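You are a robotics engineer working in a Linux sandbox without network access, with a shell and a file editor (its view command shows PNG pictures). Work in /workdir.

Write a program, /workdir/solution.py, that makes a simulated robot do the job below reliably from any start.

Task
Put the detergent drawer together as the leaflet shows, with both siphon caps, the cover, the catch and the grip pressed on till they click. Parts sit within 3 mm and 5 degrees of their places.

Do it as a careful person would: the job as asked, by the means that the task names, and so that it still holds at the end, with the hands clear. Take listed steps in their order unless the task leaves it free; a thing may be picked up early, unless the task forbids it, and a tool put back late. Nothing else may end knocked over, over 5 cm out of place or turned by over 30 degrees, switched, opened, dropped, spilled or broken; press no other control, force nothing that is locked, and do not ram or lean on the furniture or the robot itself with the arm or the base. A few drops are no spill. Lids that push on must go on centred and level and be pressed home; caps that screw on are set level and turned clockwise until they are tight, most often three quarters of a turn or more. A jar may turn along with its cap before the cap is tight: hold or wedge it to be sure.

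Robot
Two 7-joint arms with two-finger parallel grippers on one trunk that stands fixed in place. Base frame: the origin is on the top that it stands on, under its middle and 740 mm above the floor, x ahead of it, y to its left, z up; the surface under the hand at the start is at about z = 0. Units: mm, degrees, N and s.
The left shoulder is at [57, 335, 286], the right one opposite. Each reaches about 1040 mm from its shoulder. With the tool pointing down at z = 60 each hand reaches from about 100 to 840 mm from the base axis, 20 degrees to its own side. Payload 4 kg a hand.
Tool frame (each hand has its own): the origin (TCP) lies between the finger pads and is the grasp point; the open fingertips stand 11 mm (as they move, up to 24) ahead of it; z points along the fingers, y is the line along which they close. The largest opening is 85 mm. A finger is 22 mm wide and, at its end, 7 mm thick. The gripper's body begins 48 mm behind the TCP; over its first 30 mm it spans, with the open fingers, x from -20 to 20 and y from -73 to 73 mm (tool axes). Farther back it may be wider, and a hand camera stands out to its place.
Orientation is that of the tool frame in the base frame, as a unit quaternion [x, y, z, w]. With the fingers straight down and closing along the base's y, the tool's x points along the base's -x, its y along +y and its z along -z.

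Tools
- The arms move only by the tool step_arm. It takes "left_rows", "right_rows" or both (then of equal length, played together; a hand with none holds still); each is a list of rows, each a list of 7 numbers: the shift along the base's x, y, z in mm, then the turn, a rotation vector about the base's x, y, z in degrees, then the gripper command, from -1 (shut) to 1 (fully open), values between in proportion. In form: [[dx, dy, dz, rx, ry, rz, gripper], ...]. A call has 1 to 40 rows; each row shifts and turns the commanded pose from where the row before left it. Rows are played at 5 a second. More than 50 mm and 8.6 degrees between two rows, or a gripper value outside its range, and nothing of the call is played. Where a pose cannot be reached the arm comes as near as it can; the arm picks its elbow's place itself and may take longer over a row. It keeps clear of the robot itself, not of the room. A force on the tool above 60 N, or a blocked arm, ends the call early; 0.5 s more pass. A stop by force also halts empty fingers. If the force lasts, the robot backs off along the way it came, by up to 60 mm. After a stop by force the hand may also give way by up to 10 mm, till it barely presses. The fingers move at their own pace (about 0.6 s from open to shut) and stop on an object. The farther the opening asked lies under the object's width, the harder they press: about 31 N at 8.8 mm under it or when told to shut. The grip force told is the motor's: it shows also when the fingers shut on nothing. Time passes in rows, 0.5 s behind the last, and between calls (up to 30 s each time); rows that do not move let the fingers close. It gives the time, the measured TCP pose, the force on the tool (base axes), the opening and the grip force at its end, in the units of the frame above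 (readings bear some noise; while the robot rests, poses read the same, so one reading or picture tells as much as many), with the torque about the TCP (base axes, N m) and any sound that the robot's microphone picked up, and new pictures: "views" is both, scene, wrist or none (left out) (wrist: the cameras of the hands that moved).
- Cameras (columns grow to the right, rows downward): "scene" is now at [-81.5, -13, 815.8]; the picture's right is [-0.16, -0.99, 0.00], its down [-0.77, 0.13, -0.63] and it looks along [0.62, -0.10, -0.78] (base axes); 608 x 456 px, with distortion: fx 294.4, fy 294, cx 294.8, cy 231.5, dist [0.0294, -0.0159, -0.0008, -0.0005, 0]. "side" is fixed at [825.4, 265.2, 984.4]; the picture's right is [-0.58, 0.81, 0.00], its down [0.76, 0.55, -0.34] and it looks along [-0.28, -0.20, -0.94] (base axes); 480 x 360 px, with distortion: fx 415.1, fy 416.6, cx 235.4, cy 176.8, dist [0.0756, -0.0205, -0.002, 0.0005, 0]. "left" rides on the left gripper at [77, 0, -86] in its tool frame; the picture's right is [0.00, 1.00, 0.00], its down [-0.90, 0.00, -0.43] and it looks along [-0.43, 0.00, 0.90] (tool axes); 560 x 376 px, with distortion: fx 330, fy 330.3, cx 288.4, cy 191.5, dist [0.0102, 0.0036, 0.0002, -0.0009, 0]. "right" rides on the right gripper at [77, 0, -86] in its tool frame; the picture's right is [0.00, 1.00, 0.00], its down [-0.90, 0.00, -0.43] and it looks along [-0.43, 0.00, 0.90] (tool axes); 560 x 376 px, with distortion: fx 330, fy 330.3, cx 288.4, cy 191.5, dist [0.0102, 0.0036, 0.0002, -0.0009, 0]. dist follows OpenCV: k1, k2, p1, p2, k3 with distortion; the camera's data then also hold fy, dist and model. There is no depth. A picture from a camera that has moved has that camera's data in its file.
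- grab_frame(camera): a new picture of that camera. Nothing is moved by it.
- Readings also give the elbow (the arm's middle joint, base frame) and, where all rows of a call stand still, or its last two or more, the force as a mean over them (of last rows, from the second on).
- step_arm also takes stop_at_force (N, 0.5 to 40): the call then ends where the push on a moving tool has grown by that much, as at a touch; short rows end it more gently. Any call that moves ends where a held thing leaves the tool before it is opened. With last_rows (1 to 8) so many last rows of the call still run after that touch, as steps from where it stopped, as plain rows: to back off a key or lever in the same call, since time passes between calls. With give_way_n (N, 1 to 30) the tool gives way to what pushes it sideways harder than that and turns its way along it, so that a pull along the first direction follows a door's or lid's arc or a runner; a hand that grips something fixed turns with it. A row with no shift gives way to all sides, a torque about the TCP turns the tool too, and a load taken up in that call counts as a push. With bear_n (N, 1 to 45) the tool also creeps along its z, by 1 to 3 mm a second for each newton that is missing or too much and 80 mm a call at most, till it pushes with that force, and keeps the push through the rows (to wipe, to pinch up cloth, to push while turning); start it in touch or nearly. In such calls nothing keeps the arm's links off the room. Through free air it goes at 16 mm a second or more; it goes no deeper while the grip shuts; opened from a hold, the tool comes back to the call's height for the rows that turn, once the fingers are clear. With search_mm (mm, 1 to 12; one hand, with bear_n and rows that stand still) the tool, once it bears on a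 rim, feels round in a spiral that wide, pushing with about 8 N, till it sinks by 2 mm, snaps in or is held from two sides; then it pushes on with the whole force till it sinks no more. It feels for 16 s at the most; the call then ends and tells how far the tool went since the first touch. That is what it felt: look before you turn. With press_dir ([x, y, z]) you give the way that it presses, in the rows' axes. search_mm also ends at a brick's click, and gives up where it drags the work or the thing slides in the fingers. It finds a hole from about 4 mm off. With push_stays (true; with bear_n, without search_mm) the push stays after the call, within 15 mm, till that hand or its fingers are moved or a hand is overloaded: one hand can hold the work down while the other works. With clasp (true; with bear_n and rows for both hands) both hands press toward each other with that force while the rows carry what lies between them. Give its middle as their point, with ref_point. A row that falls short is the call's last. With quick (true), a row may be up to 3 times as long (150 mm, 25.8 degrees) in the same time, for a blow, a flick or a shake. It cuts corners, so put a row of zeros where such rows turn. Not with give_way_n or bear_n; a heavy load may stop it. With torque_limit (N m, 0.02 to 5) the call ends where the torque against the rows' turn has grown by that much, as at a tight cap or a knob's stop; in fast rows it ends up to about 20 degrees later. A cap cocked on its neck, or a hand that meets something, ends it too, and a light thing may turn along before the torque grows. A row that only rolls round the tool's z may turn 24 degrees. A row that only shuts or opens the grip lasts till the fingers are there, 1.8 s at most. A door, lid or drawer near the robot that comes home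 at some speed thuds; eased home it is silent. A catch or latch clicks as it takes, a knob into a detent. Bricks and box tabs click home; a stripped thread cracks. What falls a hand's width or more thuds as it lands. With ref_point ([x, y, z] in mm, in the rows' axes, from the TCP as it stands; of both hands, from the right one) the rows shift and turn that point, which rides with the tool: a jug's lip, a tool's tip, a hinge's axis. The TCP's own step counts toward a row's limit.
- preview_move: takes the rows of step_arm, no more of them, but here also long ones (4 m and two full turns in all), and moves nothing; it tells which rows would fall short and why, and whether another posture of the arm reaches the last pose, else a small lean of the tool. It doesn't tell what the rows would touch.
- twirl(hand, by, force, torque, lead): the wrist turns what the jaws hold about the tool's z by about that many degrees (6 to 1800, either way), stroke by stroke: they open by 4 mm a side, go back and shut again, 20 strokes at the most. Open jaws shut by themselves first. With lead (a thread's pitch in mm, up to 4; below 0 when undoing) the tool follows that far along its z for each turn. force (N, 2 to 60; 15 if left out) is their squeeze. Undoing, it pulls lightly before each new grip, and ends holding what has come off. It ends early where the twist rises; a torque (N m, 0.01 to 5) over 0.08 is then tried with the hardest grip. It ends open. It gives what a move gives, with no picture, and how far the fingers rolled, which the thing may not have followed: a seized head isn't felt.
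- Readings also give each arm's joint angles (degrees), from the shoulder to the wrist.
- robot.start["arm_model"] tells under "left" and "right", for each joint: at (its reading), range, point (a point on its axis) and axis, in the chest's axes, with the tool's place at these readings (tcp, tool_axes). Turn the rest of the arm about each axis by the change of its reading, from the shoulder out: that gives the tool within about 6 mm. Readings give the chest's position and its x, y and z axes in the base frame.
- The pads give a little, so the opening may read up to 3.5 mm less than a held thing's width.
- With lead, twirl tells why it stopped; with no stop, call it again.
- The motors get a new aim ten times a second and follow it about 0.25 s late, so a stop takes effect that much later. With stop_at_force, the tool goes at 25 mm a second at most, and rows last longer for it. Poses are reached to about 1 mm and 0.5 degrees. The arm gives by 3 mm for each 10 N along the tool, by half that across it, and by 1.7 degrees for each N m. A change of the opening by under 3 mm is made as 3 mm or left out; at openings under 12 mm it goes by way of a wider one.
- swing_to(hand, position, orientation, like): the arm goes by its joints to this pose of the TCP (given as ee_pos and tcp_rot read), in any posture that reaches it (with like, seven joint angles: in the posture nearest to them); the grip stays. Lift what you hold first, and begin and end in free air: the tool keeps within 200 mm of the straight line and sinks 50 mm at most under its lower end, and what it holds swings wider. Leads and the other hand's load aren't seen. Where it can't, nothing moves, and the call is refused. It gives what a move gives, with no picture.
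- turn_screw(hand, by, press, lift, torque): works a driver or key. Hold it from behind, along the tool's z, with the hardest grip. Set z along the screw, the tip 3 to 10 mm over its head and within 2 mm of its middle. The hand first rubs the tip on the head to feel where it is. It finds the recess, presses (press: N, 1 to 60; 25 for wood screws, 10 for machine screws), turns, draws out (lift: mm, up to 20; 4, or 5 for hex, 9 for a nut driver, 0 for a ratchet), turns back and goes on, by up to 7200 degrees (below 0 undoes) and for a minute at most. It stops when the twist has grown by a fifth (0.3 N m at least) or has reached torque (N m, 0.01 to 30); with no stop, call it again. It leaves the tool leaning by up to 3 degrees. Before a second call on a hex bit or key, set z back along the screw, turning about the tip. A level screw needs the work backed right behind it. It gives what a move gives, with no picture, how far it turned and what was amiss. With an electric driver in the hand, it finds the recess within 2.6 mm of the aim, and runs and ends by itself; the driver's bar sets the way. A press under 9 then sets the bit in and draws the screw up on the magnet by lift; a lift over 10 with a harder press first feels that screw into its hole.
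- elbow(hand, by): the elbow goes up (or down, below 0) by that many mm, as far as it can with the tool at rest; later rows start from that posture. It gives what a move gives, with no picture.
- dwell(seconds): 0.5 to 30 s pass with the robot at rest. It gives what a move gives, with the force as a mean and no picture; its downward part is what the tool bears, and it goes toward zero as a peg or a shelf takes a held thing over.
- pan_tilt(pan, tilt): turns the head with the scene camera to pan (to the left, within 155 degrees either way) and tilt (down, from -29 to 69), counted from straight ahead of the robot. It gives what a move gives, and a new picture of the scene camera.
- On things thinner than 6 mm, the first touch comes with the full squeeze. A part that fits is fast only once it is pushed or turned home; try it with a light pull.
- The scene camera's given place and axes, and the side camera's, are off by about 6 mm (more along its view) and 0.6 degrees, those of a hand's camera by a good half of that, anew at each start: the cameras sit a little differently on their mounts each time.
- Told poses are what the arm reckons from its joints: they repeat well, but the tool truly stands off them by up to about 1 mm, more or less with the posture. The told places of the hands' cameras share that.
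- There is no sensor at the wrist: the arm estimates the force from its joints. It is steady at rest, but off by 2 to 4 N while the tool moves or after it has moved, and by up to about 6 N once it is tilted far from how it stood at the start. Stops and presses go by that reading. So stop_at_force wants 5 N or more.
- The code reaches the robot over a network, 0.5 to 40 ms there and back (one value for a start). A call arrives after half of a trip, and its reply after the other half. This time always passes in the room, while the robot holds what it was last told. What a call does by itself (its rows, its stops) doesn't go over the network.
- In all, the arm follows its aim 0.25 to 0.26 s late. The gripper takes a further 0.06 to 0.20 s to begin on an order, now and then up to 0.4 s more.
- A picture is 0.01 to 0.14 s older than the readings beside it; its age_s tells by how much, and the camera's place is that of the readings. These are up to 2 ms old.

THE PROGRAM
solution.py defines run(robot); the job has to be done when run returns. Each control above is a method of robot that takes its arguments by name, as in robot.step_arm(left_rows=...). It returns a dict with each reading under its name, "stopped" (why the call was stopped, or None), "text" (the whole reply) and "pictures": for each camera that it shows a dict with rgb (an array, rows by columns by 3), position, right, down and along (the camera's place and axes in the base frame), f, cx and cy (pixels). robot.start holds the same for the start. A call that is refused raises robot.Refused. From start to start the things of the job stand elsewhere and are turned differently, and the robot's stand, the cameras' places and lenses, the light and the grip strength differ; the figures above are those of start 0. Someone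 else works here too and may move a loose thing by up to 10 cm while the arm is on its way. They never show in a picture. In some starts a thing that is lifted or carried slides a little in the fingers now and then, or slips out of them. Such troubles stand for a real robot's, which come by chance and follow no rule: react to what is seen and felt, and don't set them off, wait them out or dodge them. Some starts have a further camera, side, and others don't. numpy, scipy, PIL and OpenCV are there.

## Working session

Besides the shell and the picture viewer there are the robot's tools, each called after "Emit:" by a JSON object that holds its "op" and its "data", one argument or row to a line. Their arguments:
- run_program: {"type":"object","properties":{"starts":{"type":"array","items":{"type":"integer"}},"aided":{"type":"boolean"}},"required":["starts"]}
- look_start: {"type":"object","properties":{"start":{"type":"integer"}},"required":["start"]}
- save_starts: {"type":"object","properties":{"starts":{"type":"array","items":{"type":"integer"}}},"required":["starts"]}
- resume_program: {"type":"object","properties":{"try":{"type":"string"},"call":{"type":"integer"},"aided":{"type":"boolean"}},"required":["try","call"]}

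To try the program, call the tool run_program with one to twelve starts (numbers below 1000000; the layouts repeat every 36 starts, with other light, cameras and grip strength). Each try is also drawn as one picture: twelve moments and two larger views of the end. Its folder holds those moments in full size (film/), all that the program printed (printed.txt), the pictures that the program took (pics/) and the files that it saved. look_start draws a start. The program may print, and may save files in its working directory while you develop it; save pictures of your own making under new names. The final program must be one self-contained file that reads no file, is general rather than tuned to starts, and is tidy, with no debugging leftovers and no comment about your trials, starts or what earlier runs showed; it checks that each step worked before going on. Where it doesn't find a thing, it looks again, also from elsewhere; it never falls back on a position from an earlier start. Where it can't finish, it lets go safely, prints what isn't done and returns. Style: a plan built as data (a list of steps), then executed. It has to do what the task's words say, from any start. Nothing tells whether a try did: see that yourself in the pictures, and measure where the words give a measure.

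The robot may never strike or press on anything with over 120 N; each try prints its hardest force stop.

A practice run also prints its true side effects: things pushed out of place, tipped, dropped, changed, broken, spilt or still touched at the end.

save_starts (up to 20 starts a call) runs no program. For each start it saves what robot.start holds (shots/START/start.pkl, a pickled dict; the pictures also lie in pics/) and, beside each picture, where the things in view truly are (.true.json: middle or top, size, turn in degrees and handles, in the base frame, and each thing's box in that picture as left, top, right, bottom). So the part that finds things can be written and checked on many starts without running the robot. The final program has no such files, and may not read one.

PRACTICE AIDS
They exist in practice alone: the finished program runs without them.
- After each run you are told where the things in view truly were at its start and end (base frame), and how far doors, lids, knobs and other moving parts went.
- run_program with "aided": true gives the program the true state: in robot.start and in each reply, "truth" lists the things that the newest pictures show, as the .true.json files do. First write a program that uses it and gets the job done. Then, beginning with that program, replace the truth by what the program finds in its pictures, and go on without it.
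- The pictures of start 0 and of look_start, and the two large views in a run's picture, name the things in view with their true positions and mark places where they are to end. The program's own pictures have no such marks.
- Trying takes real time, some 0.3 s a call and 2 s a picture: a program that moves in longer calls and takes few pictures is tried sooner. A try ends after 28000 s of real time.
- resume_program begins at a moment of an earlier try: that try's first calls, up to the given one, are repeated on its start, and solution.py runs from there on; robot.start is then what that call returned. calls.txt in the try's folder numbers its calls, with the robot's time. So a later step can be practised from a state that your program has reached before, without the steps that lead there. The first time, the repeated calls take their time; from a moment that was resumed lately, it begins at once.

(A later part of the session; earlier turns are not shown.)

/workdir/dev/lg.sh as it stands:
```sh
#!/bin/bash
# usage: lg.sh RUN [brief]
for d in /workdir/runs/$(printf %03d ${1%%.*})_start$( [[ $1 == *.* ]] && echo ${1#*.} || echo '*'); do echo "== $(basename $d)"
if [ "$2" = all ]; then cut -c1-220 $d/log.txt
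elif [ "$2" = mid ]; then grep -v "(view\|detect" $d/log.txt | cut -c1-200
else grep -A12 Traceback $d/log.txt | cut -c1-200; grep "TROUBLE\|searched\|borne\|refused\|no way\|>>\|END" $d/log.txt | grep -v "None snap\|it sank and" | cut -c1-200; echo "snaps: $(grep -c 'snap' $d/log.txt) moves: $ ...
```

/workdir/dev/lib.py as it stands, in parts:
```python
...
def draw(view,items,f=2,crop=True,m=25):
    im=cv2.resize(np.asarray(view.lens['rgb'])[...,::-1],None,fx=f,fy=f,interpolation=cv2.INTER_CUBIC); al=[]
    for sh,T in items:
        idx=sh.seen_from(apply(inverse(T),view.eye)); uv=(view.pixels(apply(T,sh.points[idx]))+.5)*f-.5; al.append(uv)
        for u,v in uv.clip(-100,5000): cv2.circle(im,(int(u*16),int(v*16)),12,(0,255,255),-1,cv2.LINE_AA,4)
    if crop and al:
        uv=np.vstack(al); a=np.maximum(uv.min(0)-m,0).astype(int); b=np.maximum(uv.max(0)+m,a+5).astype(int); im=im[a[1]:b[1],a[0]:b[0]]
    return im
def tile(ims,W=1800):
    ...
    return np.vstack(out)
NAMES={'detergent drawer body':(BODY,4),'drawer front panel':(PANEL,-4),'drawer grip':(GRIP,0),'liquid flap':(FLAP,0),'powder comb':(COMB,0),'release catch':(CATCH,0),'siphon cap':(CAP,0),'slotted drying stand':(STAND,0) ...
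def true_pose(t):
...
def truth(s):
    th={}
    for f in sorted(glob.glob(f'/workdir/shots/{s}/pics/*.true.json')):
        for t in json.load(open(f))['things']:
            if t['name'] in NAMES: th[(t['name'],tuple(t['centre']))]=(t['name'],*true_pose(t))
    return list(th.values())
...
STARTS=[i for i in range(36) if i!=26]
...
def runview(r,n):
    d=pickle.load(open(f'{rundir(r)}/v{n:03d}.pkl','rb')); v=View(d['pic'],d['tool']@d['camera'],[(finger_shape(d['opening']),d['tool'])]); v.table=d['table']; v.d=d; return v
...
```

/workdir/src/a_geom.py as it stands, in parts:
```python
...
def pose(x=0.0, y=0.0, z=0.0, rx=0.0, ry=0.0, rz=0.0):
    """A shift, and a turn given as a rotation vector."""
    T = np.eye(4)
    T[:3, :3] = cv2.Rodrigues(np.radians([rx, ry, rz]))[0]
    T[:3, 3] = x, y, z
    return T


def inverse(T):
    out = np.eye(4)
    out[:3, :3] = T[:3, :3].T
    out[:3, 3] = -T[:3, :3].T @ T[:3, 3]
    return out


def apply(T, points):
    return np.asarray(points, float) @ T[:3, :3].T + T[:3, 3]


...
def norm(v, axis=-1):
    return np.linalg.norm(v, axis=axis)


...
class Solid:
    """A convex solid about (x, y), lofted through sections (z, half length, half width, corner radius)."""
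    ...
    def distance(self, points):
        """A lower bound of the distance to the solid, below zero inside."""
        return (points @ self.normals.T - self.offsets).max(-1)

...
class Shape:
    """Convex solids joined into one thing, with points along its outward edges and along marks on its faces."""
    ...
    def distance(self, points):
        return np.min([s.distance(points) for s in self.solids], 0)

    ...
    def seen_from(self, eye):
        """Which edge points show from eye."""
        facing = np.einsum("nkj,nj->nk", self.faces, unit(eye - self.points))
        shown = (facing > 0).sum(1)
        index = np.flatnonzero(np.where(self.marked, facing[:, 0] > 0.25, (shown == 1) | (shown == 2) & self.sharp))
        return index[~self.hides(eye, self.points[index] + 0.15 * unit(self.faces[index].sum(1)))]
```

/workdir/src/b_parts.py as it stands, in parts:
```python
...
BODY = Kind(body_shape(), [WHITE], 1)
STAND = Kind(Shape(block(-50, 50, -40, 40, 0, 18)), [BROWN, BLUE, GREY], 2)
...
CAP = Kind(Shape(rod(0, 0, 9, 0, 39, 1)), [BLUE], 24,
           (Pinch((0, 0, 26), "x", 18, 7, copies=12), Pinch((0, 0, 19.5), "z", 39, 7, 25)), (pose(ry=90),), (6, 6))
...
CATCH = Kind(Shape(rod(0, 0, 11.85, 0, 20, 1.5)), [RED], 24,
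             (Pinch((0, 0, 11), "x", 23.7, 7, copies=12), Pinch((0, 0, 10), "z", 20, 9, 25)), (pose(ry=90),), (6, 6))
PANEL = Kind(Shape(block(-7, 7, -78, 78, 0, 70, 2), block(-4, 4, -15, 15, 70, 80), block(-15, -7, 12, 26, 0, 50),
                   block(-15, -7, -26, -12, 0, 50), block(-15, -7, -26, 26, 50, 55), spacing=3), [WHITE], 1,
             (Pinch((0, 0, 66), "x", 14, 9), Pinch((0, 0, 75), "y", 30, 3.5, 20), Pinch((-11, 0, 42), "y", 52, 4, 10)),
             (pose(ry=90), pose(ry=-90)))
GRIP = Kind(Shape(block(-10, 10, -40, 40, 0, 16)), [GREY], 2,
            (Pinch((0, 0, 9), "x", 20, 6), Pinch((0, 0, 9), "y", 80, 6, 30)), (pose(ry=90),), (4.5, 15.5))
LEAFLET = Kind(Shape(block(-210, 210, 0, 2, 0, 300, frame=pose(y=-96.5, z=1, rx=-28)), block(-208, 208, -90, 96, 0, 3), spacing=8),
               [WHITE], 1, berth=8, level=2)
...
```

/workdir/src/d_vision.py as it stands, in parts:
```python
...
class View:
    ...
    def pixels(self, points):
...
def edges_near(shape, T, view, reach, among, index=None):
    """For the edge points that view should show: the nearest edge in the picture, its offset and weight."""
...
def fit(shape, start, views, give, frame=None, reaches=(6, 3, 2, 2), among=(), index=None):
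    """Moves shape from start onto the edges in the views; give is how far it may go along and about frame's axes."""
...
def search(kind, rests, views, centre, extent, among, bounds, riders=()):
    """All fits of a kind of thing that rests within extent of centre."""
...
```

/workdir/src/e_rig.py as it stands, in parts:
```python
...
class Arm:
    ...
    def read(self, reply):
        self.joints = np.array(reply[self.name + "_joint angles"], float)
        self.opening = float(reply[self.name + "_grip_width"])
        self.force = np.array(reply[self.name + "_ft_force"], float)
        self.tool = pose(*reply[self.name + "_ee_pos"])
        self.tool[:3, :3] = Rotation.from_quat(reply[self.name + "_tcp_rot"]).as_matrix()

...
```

```bash
cd /workdir && python - <<'EOF'
exec(open('/workdir/dev/lib.py').read())
ims=[]
for n in (47,48,49,50):
    v=runview('19.28',n); ims.append(cv2.resize(np.asarray(v.lens['rgb'])[...,::-1],None,fx=1.5,fy=1.5,interpolation=cv2.INTER_CUBIC))
    print(n,[(t['name'][-5:],t['centre'],t['yaw'],t['tilt'],t['foot_top_z']) for t in v.d['truth'] if 'panel' in t['name'] or 'body' in t['name']])
cv2.imwrite('pics/a.png',tile(ims,1700))
EOF
grep -h -A14 "MOVE front panel" runs/01[789]*/log.txt >/dev/null; for f in runs/01[789]*/log.txt; do awk -v f=$(basename $(dirname $f)) '/MOVE/{p=($0~/front panel/)} p&&/pushed|searched|borne/{print f,$0}' $f; done | cut -c1-110
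```

```text
47 [(' body', [527.0, 113.0, 26.0], -73.0, 0, [0.0, 52.0]), ('panel', [564.0, -8.0, 104.0], -73.0, 1, [63.0, 145.0])]
48 [(' body', [529.0, 113.0, 26.0], -73.0, 0, [0.0, 52.0]), ('panel', [566.0, -9.0, 55.0], -73.0, 2, [13.0, 98.0])]
49 [(' body', [529.0, 114.0, 26.0], -73.0, 0, [0.0, 53.0]), ('panel', [566.0, -8.0, 55.0], -74.0, 2, [12.0, 98.0])]
50 [(' body', [529.0, 114.0, 26.0], -73.0, 0, [0.0, 53.0]), ('panel', [566.0, -8.0, 55.0], -74.0, 2, [12.0, 98.0])]
017_start1 [318 614s] pushed [ 0.04  0.17 -1.03] [-3.6 -1.1  7.1] 4
017_start2 [278 536s] pushed [-0.41  0.13 -2.08] [-1.3  0.9  5. ] 4
017_start3 [286 550s] pushed [ 0.19  0.39 -2.15] [ 0.5 -0.3  1.5] 4
017_start5 [349 671s] pushed [ 0.5  -0.31 -3.31] [-1.5  0.5  5.6] 4
018_start10 [328 585s] pushed [ 0.85 -0.23 -2.  ] [ 0.5 -0.9  3.6] 4
018_start11 [359 654s] pushed [ 0.05 -0.1  -2.31] [-1.   0.5  3.7] 4
018_start12 [342 618s] pushed [-0.39 -0.07 -2.07] [-1.7 -0.4  4.2] 4
018_start13 [313 614s] pushed [-0.16 -0.24 -2.53] [-0.1 -0.7  6.1] 4
018_start15 [379 650s] pushed [ 0.56 -0.23 -2.12] [-1.4  1.   5. ] 4
018_start16 [645 1195s] pushed [ 0.62  0.18 47.33] [ 1.  -1.6  4.6] 4
018_start16 [646 1208s] searched [-2.98  4.48 -2.17] [ 1.  -1.4  2.8] 4
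018_start8 [309 555s] pushed [ 0.73  0.32 -2.07] [-0.8  0.3  6. ] 4
019_start19 [282 533s] pushed [-0.29 -0.15 -2.25] [-1.9  1.4  4.7] 4
019_start20 [288 560s] pushed [ 0.06  0.32 -2.16] [-2.   1.3  5.9] 4
019_start21 [372 701s] pushed [ 0.23 -0.74 47.24] [ 0.2 -0.4 -0.6] 4
019_start21 [373 706s] searched [ 0.63  0.06 -1.76] [-1.3 -2.1  1.7] 4
019_start22 [318 600s] pushed [-0.29 -0.02 -2.52] [-0.5 -1.5  3.9] 4
019_start23 [327 669s] pushed [-0.01  0.68 -2.11] [-1.6 -1.9  6.6] 4
019_start28 [285 540s] pushed [ 1.05  0.41 14.26] [ 0.1 -1.6  0.9] 4
019_start28 [286 542s] borne [ 0.75 -0.79 12.06] [-0.8  0.  10.6] 4
019_start29 [328 655s] pushed [ 0.35 -0.19 -2.43] [-0.7  0.   6.6] 4
```

View /workdir/pics/a.png

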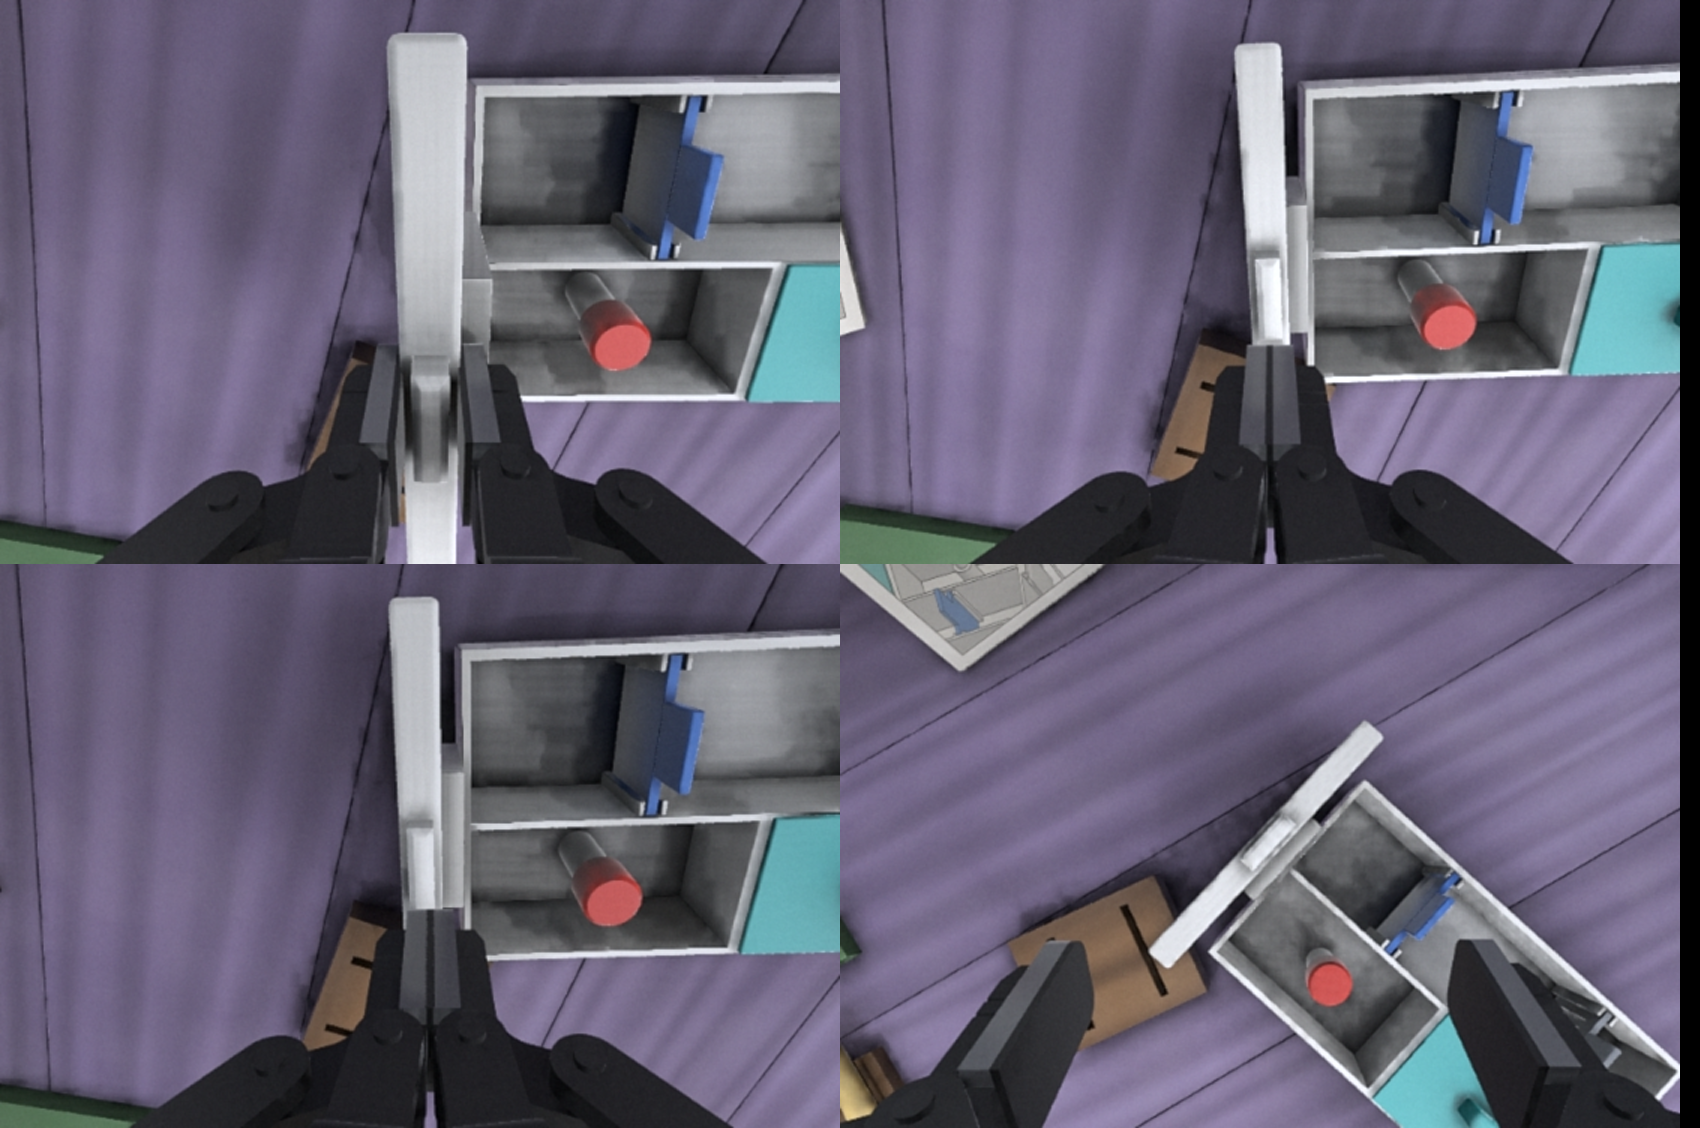

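```bash
cd /workdir && for s in 25 27 21; do echo "== $s"; dev/lg.sh 19.$s all | grep -v "(view\|measure\|hole\| off " | awk '/MOVE release/{p=1} p' | head -$([ $s = 27 ] && echo 12 || echo 36) | cut -c1-165 | sed 's/release catch/C/g; s/world.*tilt/tilt/'; done
```

```text
== 25
[262 521s] MOVE C left 8 7 23.7 True [572.77 119.64  39.51]
[268 538s] sight C 0.0 0 [0. 0. 0.] [0. 0. 0.]
[268 538s] TROUBLE the C is not where it was
[270 539s] detect C []
[275 546s] detect C [(0.9, 40, array([535., -83.,  10.])), (0.9, 40, array([535., -83.,  10.])), (0.9, 40, array([535., -83.,  10.]))]
[275 546s] MOVE C left 0 0 23.7 True [572.77 119.64  39.51]
[281 564s] sight C 0.82 162 [-1.32  0.73 -0.11] [-0.2  -0.15  0.  ]
[285 570s] gripped 23.9 23.7 [ 0.53 -0.53 -0.65] [-0.3 -1.4 -2.2]
[289 574s]    TRUE 47 C tool [-0.88 -0.03  0.07] tilt 0 0 down [ 0. -0.  1.]
[290 577s] TROUBLE the C has left the fingers
[293 580s] detect C [(0.78, 59, array([504.,  49.,  12.])), (0.78, 59, array([504.,  49.,  12.])), (0.76, 46, array([505.,  48.,  12.]))]
[298 590s] sight C 0.82 216 [-0.13 -0.03 -0.04] [-0.18 -0.11  0.  ]
[298 590s] MOVE C left 21 21 23.7 False [484.08  50.85  11.81]
[303 605s] sight C 0.83 157 [-0.39 -0.39 -0.  ] [-0.4  -0.26 -1.65]
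[307 610s] gripped 23.9 23.7 [ 0.13 -0.37 -0.06] [ 1.5 -0.6 -0.7]
[311 614s]    TRUE 51 C tool [ 0.79  0.17 -0.02] tilt 90 90 down [-0.25 -0.26  0.93]
[316 631s]    TRUE 52 C tool [0.04 0.12 0.13] tilt 90 90 down [-0.25 -0.26  0.93]
[316 631s] in hand 1.0 124 23.9 [-0.96 -0.06  2.46] [ 0.02 -0.62 -0.02]
[319 636s] set down [ 0.27  0.13 -2.76] [-1.   1.1  0.4]
[321 640s] MOVE C left 33 60 23.7 True [572.77 119.64  39.51]
[327 660s] sight C 0.77 155 [-1.05 -0.25  0.02] [ 0.15 -0.23  2.19]
[331 665s] gripped 23.9 23.7 [-0.75  0.22 -0.28] [-1.8  1.7 -2.5]
[335 668s]    TRUE 54 C tool [0.41 0.17 0.91] tilt 85 90 down [-0.48  0.26  0.84]
[339 678s]    TRUE 55 C tool [-0.56 -0.17  0.44] tilt 5 0 down [0.86 0.01 0.5 ]
[339 678s] in hand 0.87 158 23.7 [-2.36  0.    6.57] [-0.02 -5.92  0.03]
[342 683s]    TRUE 56 C tool [-0.38  0.21  1.24] tilt 1 6 down [ 0.81 -0.    0.59]
[342 683s] in hand 0.96 158 23.7 [-2.34  0.02  6.6 ] [-0.03 -5.88  0.03]
[344 688s] pushed [ 0.34 -0.24 11.53] [-2.5  2.5 -0.4] 3
[345 693s] TROUBLE the C has left the fingers
[348 696s] detect C []
[354 704s] detect C []
[372 726s] detect C []
[390 749s] detect C []
[390 749s] TROUBLE the C is nowhere to be seen
[392 752s] detect C []
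[395 754s] detect C []
== 27
[193 381s] MOVE C left 0 0 23.7 True [589.7  169.51  39.99]
[198 394s] sight C 0.89 161 [ 0.56 -0.62 -0.09] [-0.03  0.25 -0.  ]
[202 400s] gripped 23.1 23.7 [ 0.39 -0.24  0.34] [0.8 2.3 0.2]
[206 404s]    TRUE 36 C tool [-0.82 -0.04  0.57] tilt 0 0 down [ 0. -0.  1.]
[210 415s]    TRUE 37 C tool [-1.25 -0.12 -0.25] tilt 1 0 down [-0.01  0.    1.  ]
[210 415s] in hand 1.0 137 23.1 [-1.51 -0.04  2.32] [ 0.02 -1.71  0.  ]
[213 419s]    TRUE 38 C tool [-0.99  0.58  0.03] tilt 2 2 down [-0.03  0.    1.  ]
[213 419s] in hand 1.0 138 23.1 [ 0.86 -0.05  0.22] [  0.01 -10.59   0.  ]
[213 419s] TROUBLE the C has slid in the fingers
[214 424s] MOVE C left 2 11 23.1 False [674.1  105.89   0.  ]
[218 438s]    TRUE 39 C tool [-0.96 -0.01 -0.19] tilt 11 10 down [-0.18 -0.    0.98]
[218 438s] in hand 0.98 138 23.1 [ 0.82 -0.11  0.16] [ -0.01 -10.6   -0.  ]
== 21
[230 462s] MOVE C right 7 7 23.7 True [390.57 180.87  40.39]
[234 470s] sight C 0.92 151 [ 0.7   3.88 -0.08] [-0.26  0.07 -0.  ]
[238 475s] gripped 23.5 23.7 [-0.01 -0.49  0.7 ] [-0.3 -0.7  0.9]
[242 478s]    TRUE 39 C tool [-1.36  0.2  -0.21] tilt 0 0 down [-0.13  0.    0.99]
[243 481s] TROUBLE the C has left the fingers
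[246 485s] detect C [(0.93, 34, array([613.,  15.,  12.])), (0.91, 32, array([613.,  16.,  12.])), (0.71, 27, array([613.,  15.,  12.]))]
[251 493s] sight C 0.59 266 [-0.77  0.59 -0.03] [-0.31 -0.26  0.46]
[251 493s] TROUBLE the C is not where it was
[253 495s] detect C [(0.75, 58, array([611.,  17.,  10.])), (0.75, 57, array([611.,  17.,  10.])), (0.75, 57, array([611.,  17.,  10.]))]
[253 495s] MOVE C right 0 0 23.7 True [390.57 180.87  40.39]
[258 504s] sight C 0.56 156 [ 1.29 -1.68 -0.06] [-0.08  0.    0.  ]
[258 504s] TROUBLE the C is not where it was
[260 505s] detect C [(0.68, 49, array([613.,  15.,  12.])), (0.74, 47, array([612.,  16.,  12.])), (0.71, 42, array([612.,  16.,  12.]))]
[264 512s] sight C 0.73 267 [ 0.39 -0.55  0.02] [ 0.12  0.11 -3.69]
[264 512s] MOVE C right 30 60 23.7 False [550.  75.   0.]
[269 527s] sight C 0.63 156 [ 1.27  0.13 -0.3 ] [-0.06 -0.09 -3.24]
[273 532s] gripped 23.1 23.7 [-0.33  0.63 -0.18] [ 0.4 -3.2  0.5]
[277 536s]    TRUE 47 C tool [-0.21  0.68  0.33] tilt 89 90 down [0.5  0.   0.87]
[284 548s]    TRUE 48 C tool [-0.65 -0.35 -0.17] tilt 1 0 down [-0.86  0.    0.5 ]
[284 548s] in hand 0.98 138 23.1 [-1.02  0.04  1.34] [-0.04  0.25 -0.05]
[287 554s] set down [ 1.26 -0.28 -1.28] [-0.7 -2.1  1.6]
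[289 557s] MOVE C right 0 0 23.7 True [390.57 180.87  40.39]
[296 571s] sight C 0.98 157 [-0.57 -1.12 -0.11] [ 0.05 -0.18  0.  ]
[300 576s] gripped 24.0 23.7 [-0.54  1.34 -0.93] [-0.7 -0.6  2.5]
[304 580s]    TRUE 50 C tool [-1.17 -0.5  -0.2 ] tilt 1 0 down [-0. -0.  1.]
[307 584s]    TRUE 51 C tool [-1.41 -0.3  -0.3 ] tilt 0 0 down [ 0.   -0.01  1.  ]
[307 584s] in hand 1.0 151 24.0 [ 1.03 -0.   -0.21] [ -0.01 -10.47  -0.  ]
[307 584s] TROUBLE the C has slid in the fingers
[307 584s] MOVE C right 0 10 24.0 False [400. 275.   0.]
[311 602s]    TRUE 52 C tool [-1.93  0.24 -0.24] tilt 11 10 down [-0.18  0.    0.98]
[311 602s] in hand 1.0 151 24.0 [ 1.06 -0.01 -0.27] [ -0.02 -10.45  -0.  ]
[314 608s] set down [0.09 0.46 2.53] [-1.2 -1.   0.8]
[316 610s] MOVE C right 7 7 23.7 True [389.3  181.35  39.88]
[320 614s] sight C 0.87 152 [ 1.87  1.91 -0.05] [-0.14  0.19  0.  ]
[324 619s] gripped 23.1 23.7 [ 0.8   0.63 -0.53] [-1.9 -0.1  0.5]
[328 623s]    TRUE 54 C tool [-0.86  0.13 -0.17] tilt 1 0 down [-0.13 -0.    0.99]
```

```bash
cd /workdir && cat > dev/t23.py <<'EOF'
exec(open('/workdir/dev/lib.py').read())
out=[]
for s in STARTS:
    th=truth(s); B=[T for n,k,T in th if k is BODY][0]; P=apply(B@pose(135.5,0,1),PANEL.shape.points)
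    g=sorted((round(float(k.shape.distance(apply(inverse(T),P)).min())),n.split()[-1]) for n,k,T in th if k in (STAND,GRIP,LEAFLET))
    out.append(f'{s}:{g[0]}')
print(*out)
EOF
python dev/t23.py
```

```text
0:(66, 'grip') 1:(17, 'stand') 2:(191, 'grip') 3:(37, 'grip') 4:(74, 'stand') 5:(305, 'grip') 6:(128, 'stand') 7:(183, 'stand') 8:(122, 'grip') 9:(243, 'grip') 10:(79, 'stand') 11:(240, 'stand') 12:(224, 'leaflet') 13:(209, 'leaflet') 14:(106, 'grip') 15:(261, 'grip') 16:(107, 'stand') 17:(47, 'stand') 18:(53, 'grip') 19:(189, 'grip') 20:(103, 'grip') 21:(160, 'grip') 22:(282, 'grip') 23:(89, 'stand') 24:(24, 'stand') 25:(57, 'grip') 27:(8, 'grip') 28:(5, 'stand') 29:(319, 'stand') 30:(292, 'grip') 31:(388, 'grip') 32:(227, 'stand') 33:(101, 'grip') 34:(122, 'grip') 35:(84, 'grip')
```

```bash
cd /workdir && cat > dev/t24.py <<'EOF'
exec(open('/workdir/dev/lib.py').read())
ims=[]
for r,n in (('19.27',37),('19.27',38),('19.25',55),('19.21',51),('19.21',48)):
    v=runview(r,n); d=v.d; T=d['tool']@d['taken']; t=[t for t in d['truth'] if 'catch' in t['name']][0]
    ims+= [draw(v,[(CATCH.shape,T)],f=5,m=30)]
    uv=(v.pixels(apply(T,CATCH.shape.points[CATCH.shape.seen_from(apply(inverse(T),v.eye))]))+.5)*5-.5; a=(uv.min(0)-30).astype(int); b=(uv.max(0)+30).astype(int)
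for r,n in (('19.21',41),('19.21',43),('19.21',46),('19.25',53),('19.25',58)):
    v=runview(r,n); t=[t for t in v.d['truth'] if 'catch' in t['name']][0]; print(t)
    c=v.pixels(np.array(t['centre'])).astype(int); ims.append(cv2.resize(np.asarray(v.lens['rgb'])[max(c[1]-35,0):c[1]+35,c[0]-35:c[0]+35,::-1],None,fx=5,fy=5,interpolation=cv2.INTER_CUBIC))
cv2.imwrite('pics/a.png',tile(ims,1900))
EOF
python dev/t24.py
```

```text
{'name': 'release catch', 'centre': [613.0, 14.0, 12.0], 'size': [24.0, 24.0, 20.0], 'yaw': 41.0, 'tilt': 90, 'foot_top_z': [-3.0, 26.0]}
{'name': 'release catch', 'centre': [613.0, 14.0, 12.0], 'size': [24.0, 24.0, 20.0], 'yaw': 41.0, 'tilt': 90, 'foot_top_z': [-3.0, 26.0]}
{'name': 'release catch', 'centre': [613.0, 14.0, 12.0], 'size': [24.0, 24.0, 20.0], 'yaw': 41.0, 'tilt': 90, 'foot_top_z': [-3.0, 26.0]}
{'name': 'release catch', 'centre': [475.0, 45.0, 12.0], 'size': [24.0, 24.0, 20.0], 'yaw': 121.0, 'tilt': 90, 'foot_top_z': [-3.0, 26.0]}
{'name': 'release catch', 'centre': [580.0, 125.0, 57.0], 'size': [24.0, 24.0, 20.0], 'yaw': 61.0, 'tilt': 34, 'foot_top_z': [39.0, 74.0]}
```

View /workdir/pics/a.png

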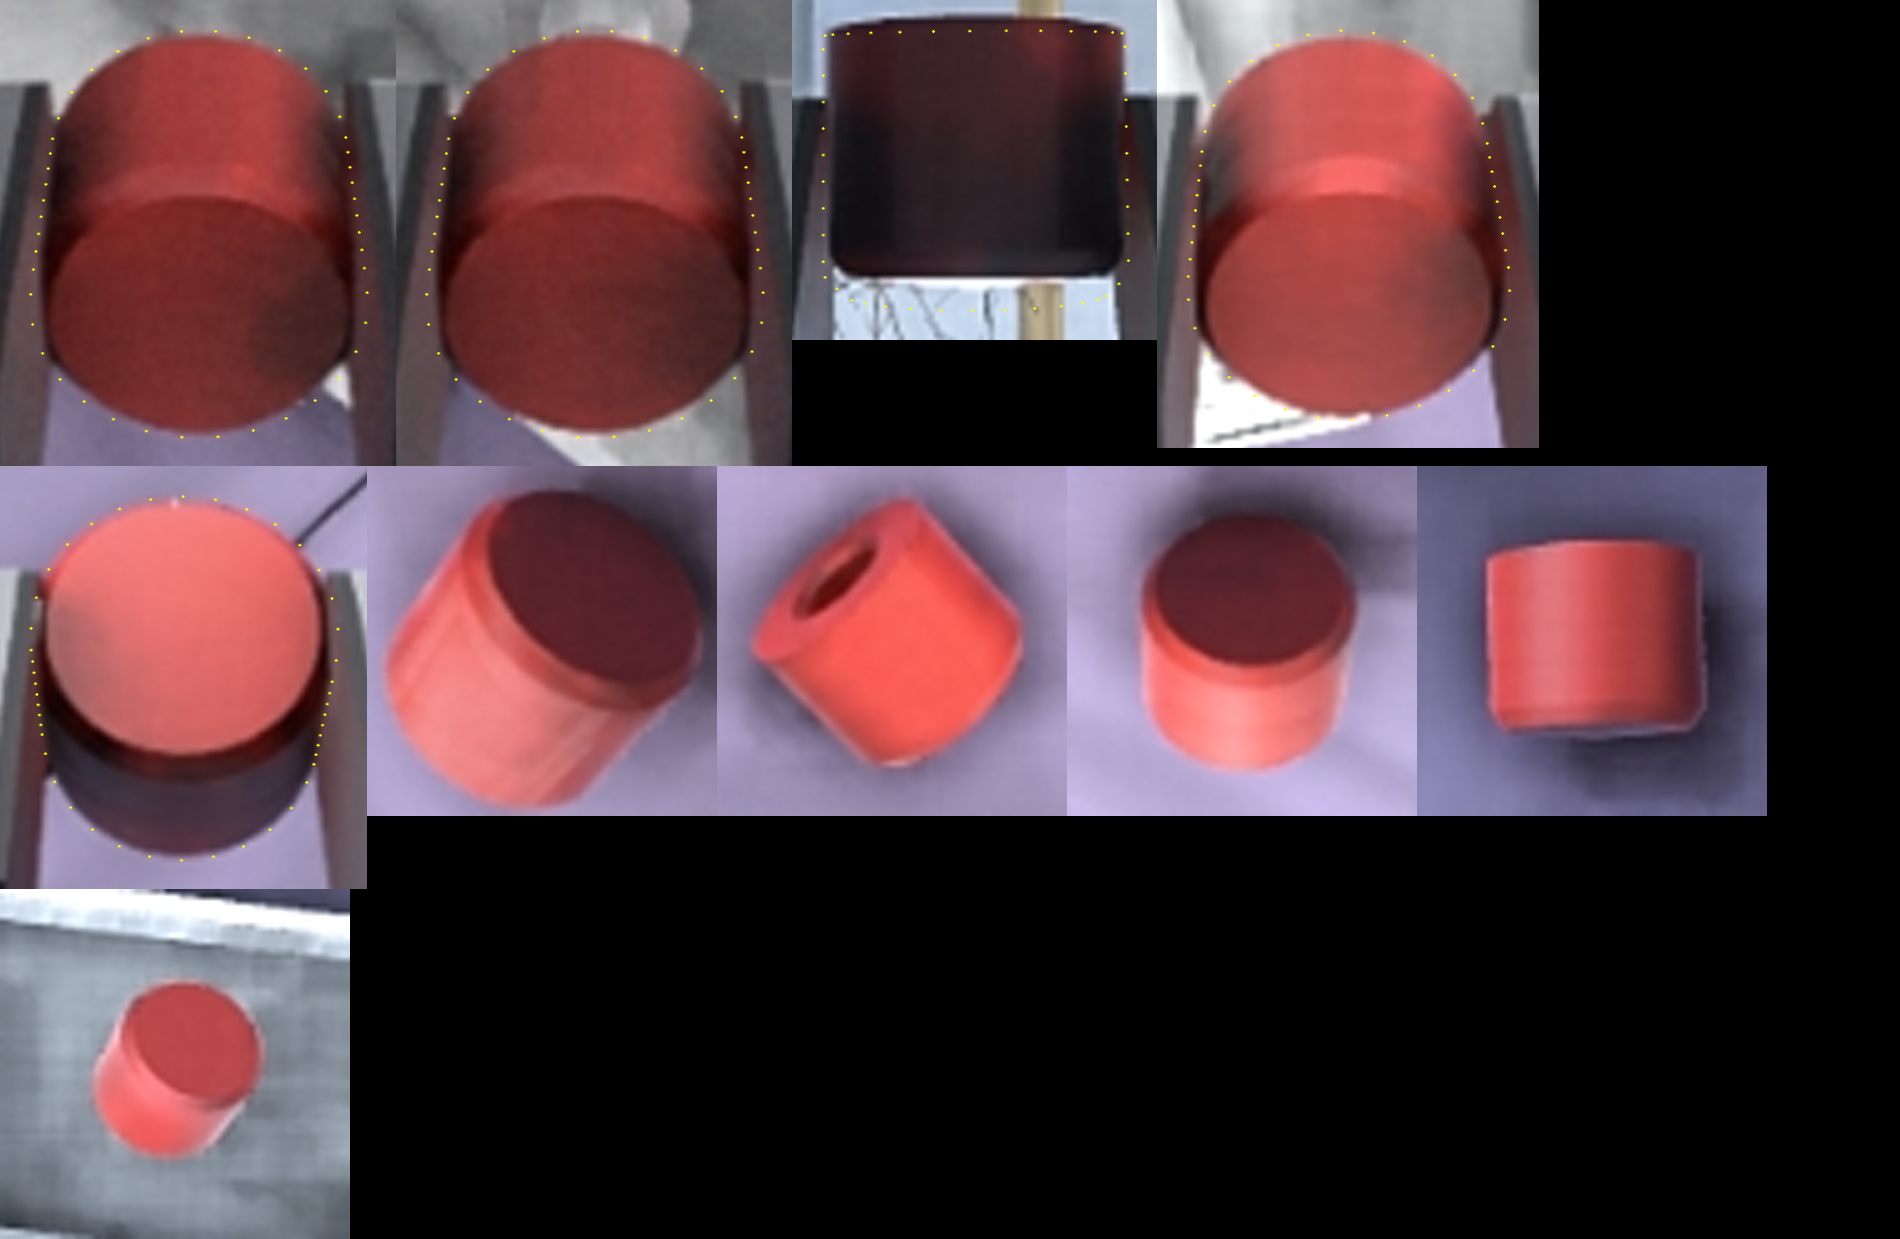

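```bash
cd /workdir && cat > dev/t25.py <<'EOF'
exec(open('/workdir/dev/lib.py').read())
import re
from scipy.optimize import minimize
name=sys.argv[1]; K,H={'catch':(CATCH,20),'cap':(CAP,39)}[name]
data=[]
for d in sorted(glob.glob('/workdir/runs/01[89]_*')):
    r=f"{int(d.split('/')[-1][:3])}.{d.split('start')[1]}"
    if not glob.glob(d+'/log.txt'): continue
    L=open(d+'/log.txt').read().split('\n')
    for a,b in zip(L,L[1:]):
        if 'sight' in a and name in a and float(re.search(name+r' ([\d.]+)',a)[1])>0.5:
            v=runview(r,int(re.search(r'view (\d+)',b)[1])); ts=[t for t in v.d['truth'] if name in t['name']]
            t=min(ts,key=lambda t:norm(v.pixels(np.array(t['centre']))-(280,180)))
            Ts=[pose(*t['centre'])@pose(z=-H/2)] if t['tilt']<5 else [pose(*t['centre'],rz=y)@pose(ry=90)@pose(z=-H/2) for y in range(0,360,15)]
            if t['tilt']>5 and name=='cap': Ts=[pose(*t['centre'],rz=t['yaw']+y)@pose(ry=90)@pose(z=-H/2) for y in (0,180)]
            sh=Shape(Solid(0,0,[(0,*[K.shape.high[0]]*3),(H-2,*[K.shape.high[0]]*3),(H,*[K.shape.high[0]-1.3]*3)]))
            f=max((fit(sh,T,[v],(4,4,1,.3,.3,8 if t['tilt']>5 else .1)) for T in Ts),key=lambda f:f.evidence); v.light=v.tint=None
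            data.append((v,f.pose,t['tilt']>5))
data=data[::len(data)//28+1]; print(len(data),sum(l for _,_,l in data))
def cost(p,show=False):
    sh=Shape(Solid(0,0,[(0,*[p[0]]*3),(p[4]-p[3],*[p[1]]*3),(p[4],*[p[2]]*3)])); sh.sharp=(sh.faces[:,0]*sh.faces[:,1]).sum(1)<0.75; out=[];sup=[]
    for v,T,l in data:
        f=fit(sh,T,[v],(3,3,1,.3,.3,3 if l else .1),reaches=(2,)); e=edges_near(sh,f.pose,v,2,())
        off=abs(((v.pixels(apply(f.pose,e['points']))-e['found'])*e['across']).sum(1)); w=e['length']*e['clear']
        out.append((np.minimum(off,1.2)*w).sum()/w.sum()); sup.append(f.support)
    if show: print(np.round(p,2),np.mean(out).round(3),np.round(np.percentile(sup,[0,10,50]),2))
    return np.mean(out)
r=K.shape.high[0]; p=np.array([r,r,r-1.3,2,H]); cost(p,1)
res=minimize(cost,p,method='Nelder-Mead',options=dict(maxfev=130,initial_simplex=np.vstack([p,p-np.eye(5)*.35]))); cost(res.x,1)
EOF
(timeout 550 python dev/t25.py catch > /tmp/c1.txt 2>&1 &) ; timeout 550 python dev/t25.py cap; sleep 15; cat /tmp/c1.txt
```

```text
26 21
[ 8.97  8.97  7.67  2.   39.  ] 0.322 [0.17 0.25 0.92]
[ 8.94  9.02  7.87  1.92 38.73] 0.289 [0.18 0.23 0.93]
15 3
[11.81 11.81 10.51  2.   20.  ] 0.344 [0.71 0.82 0.89]
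[11.96 11.98 10.56  2.67 19.41] 0.284 [0.7  0.83 0.9 ]
```

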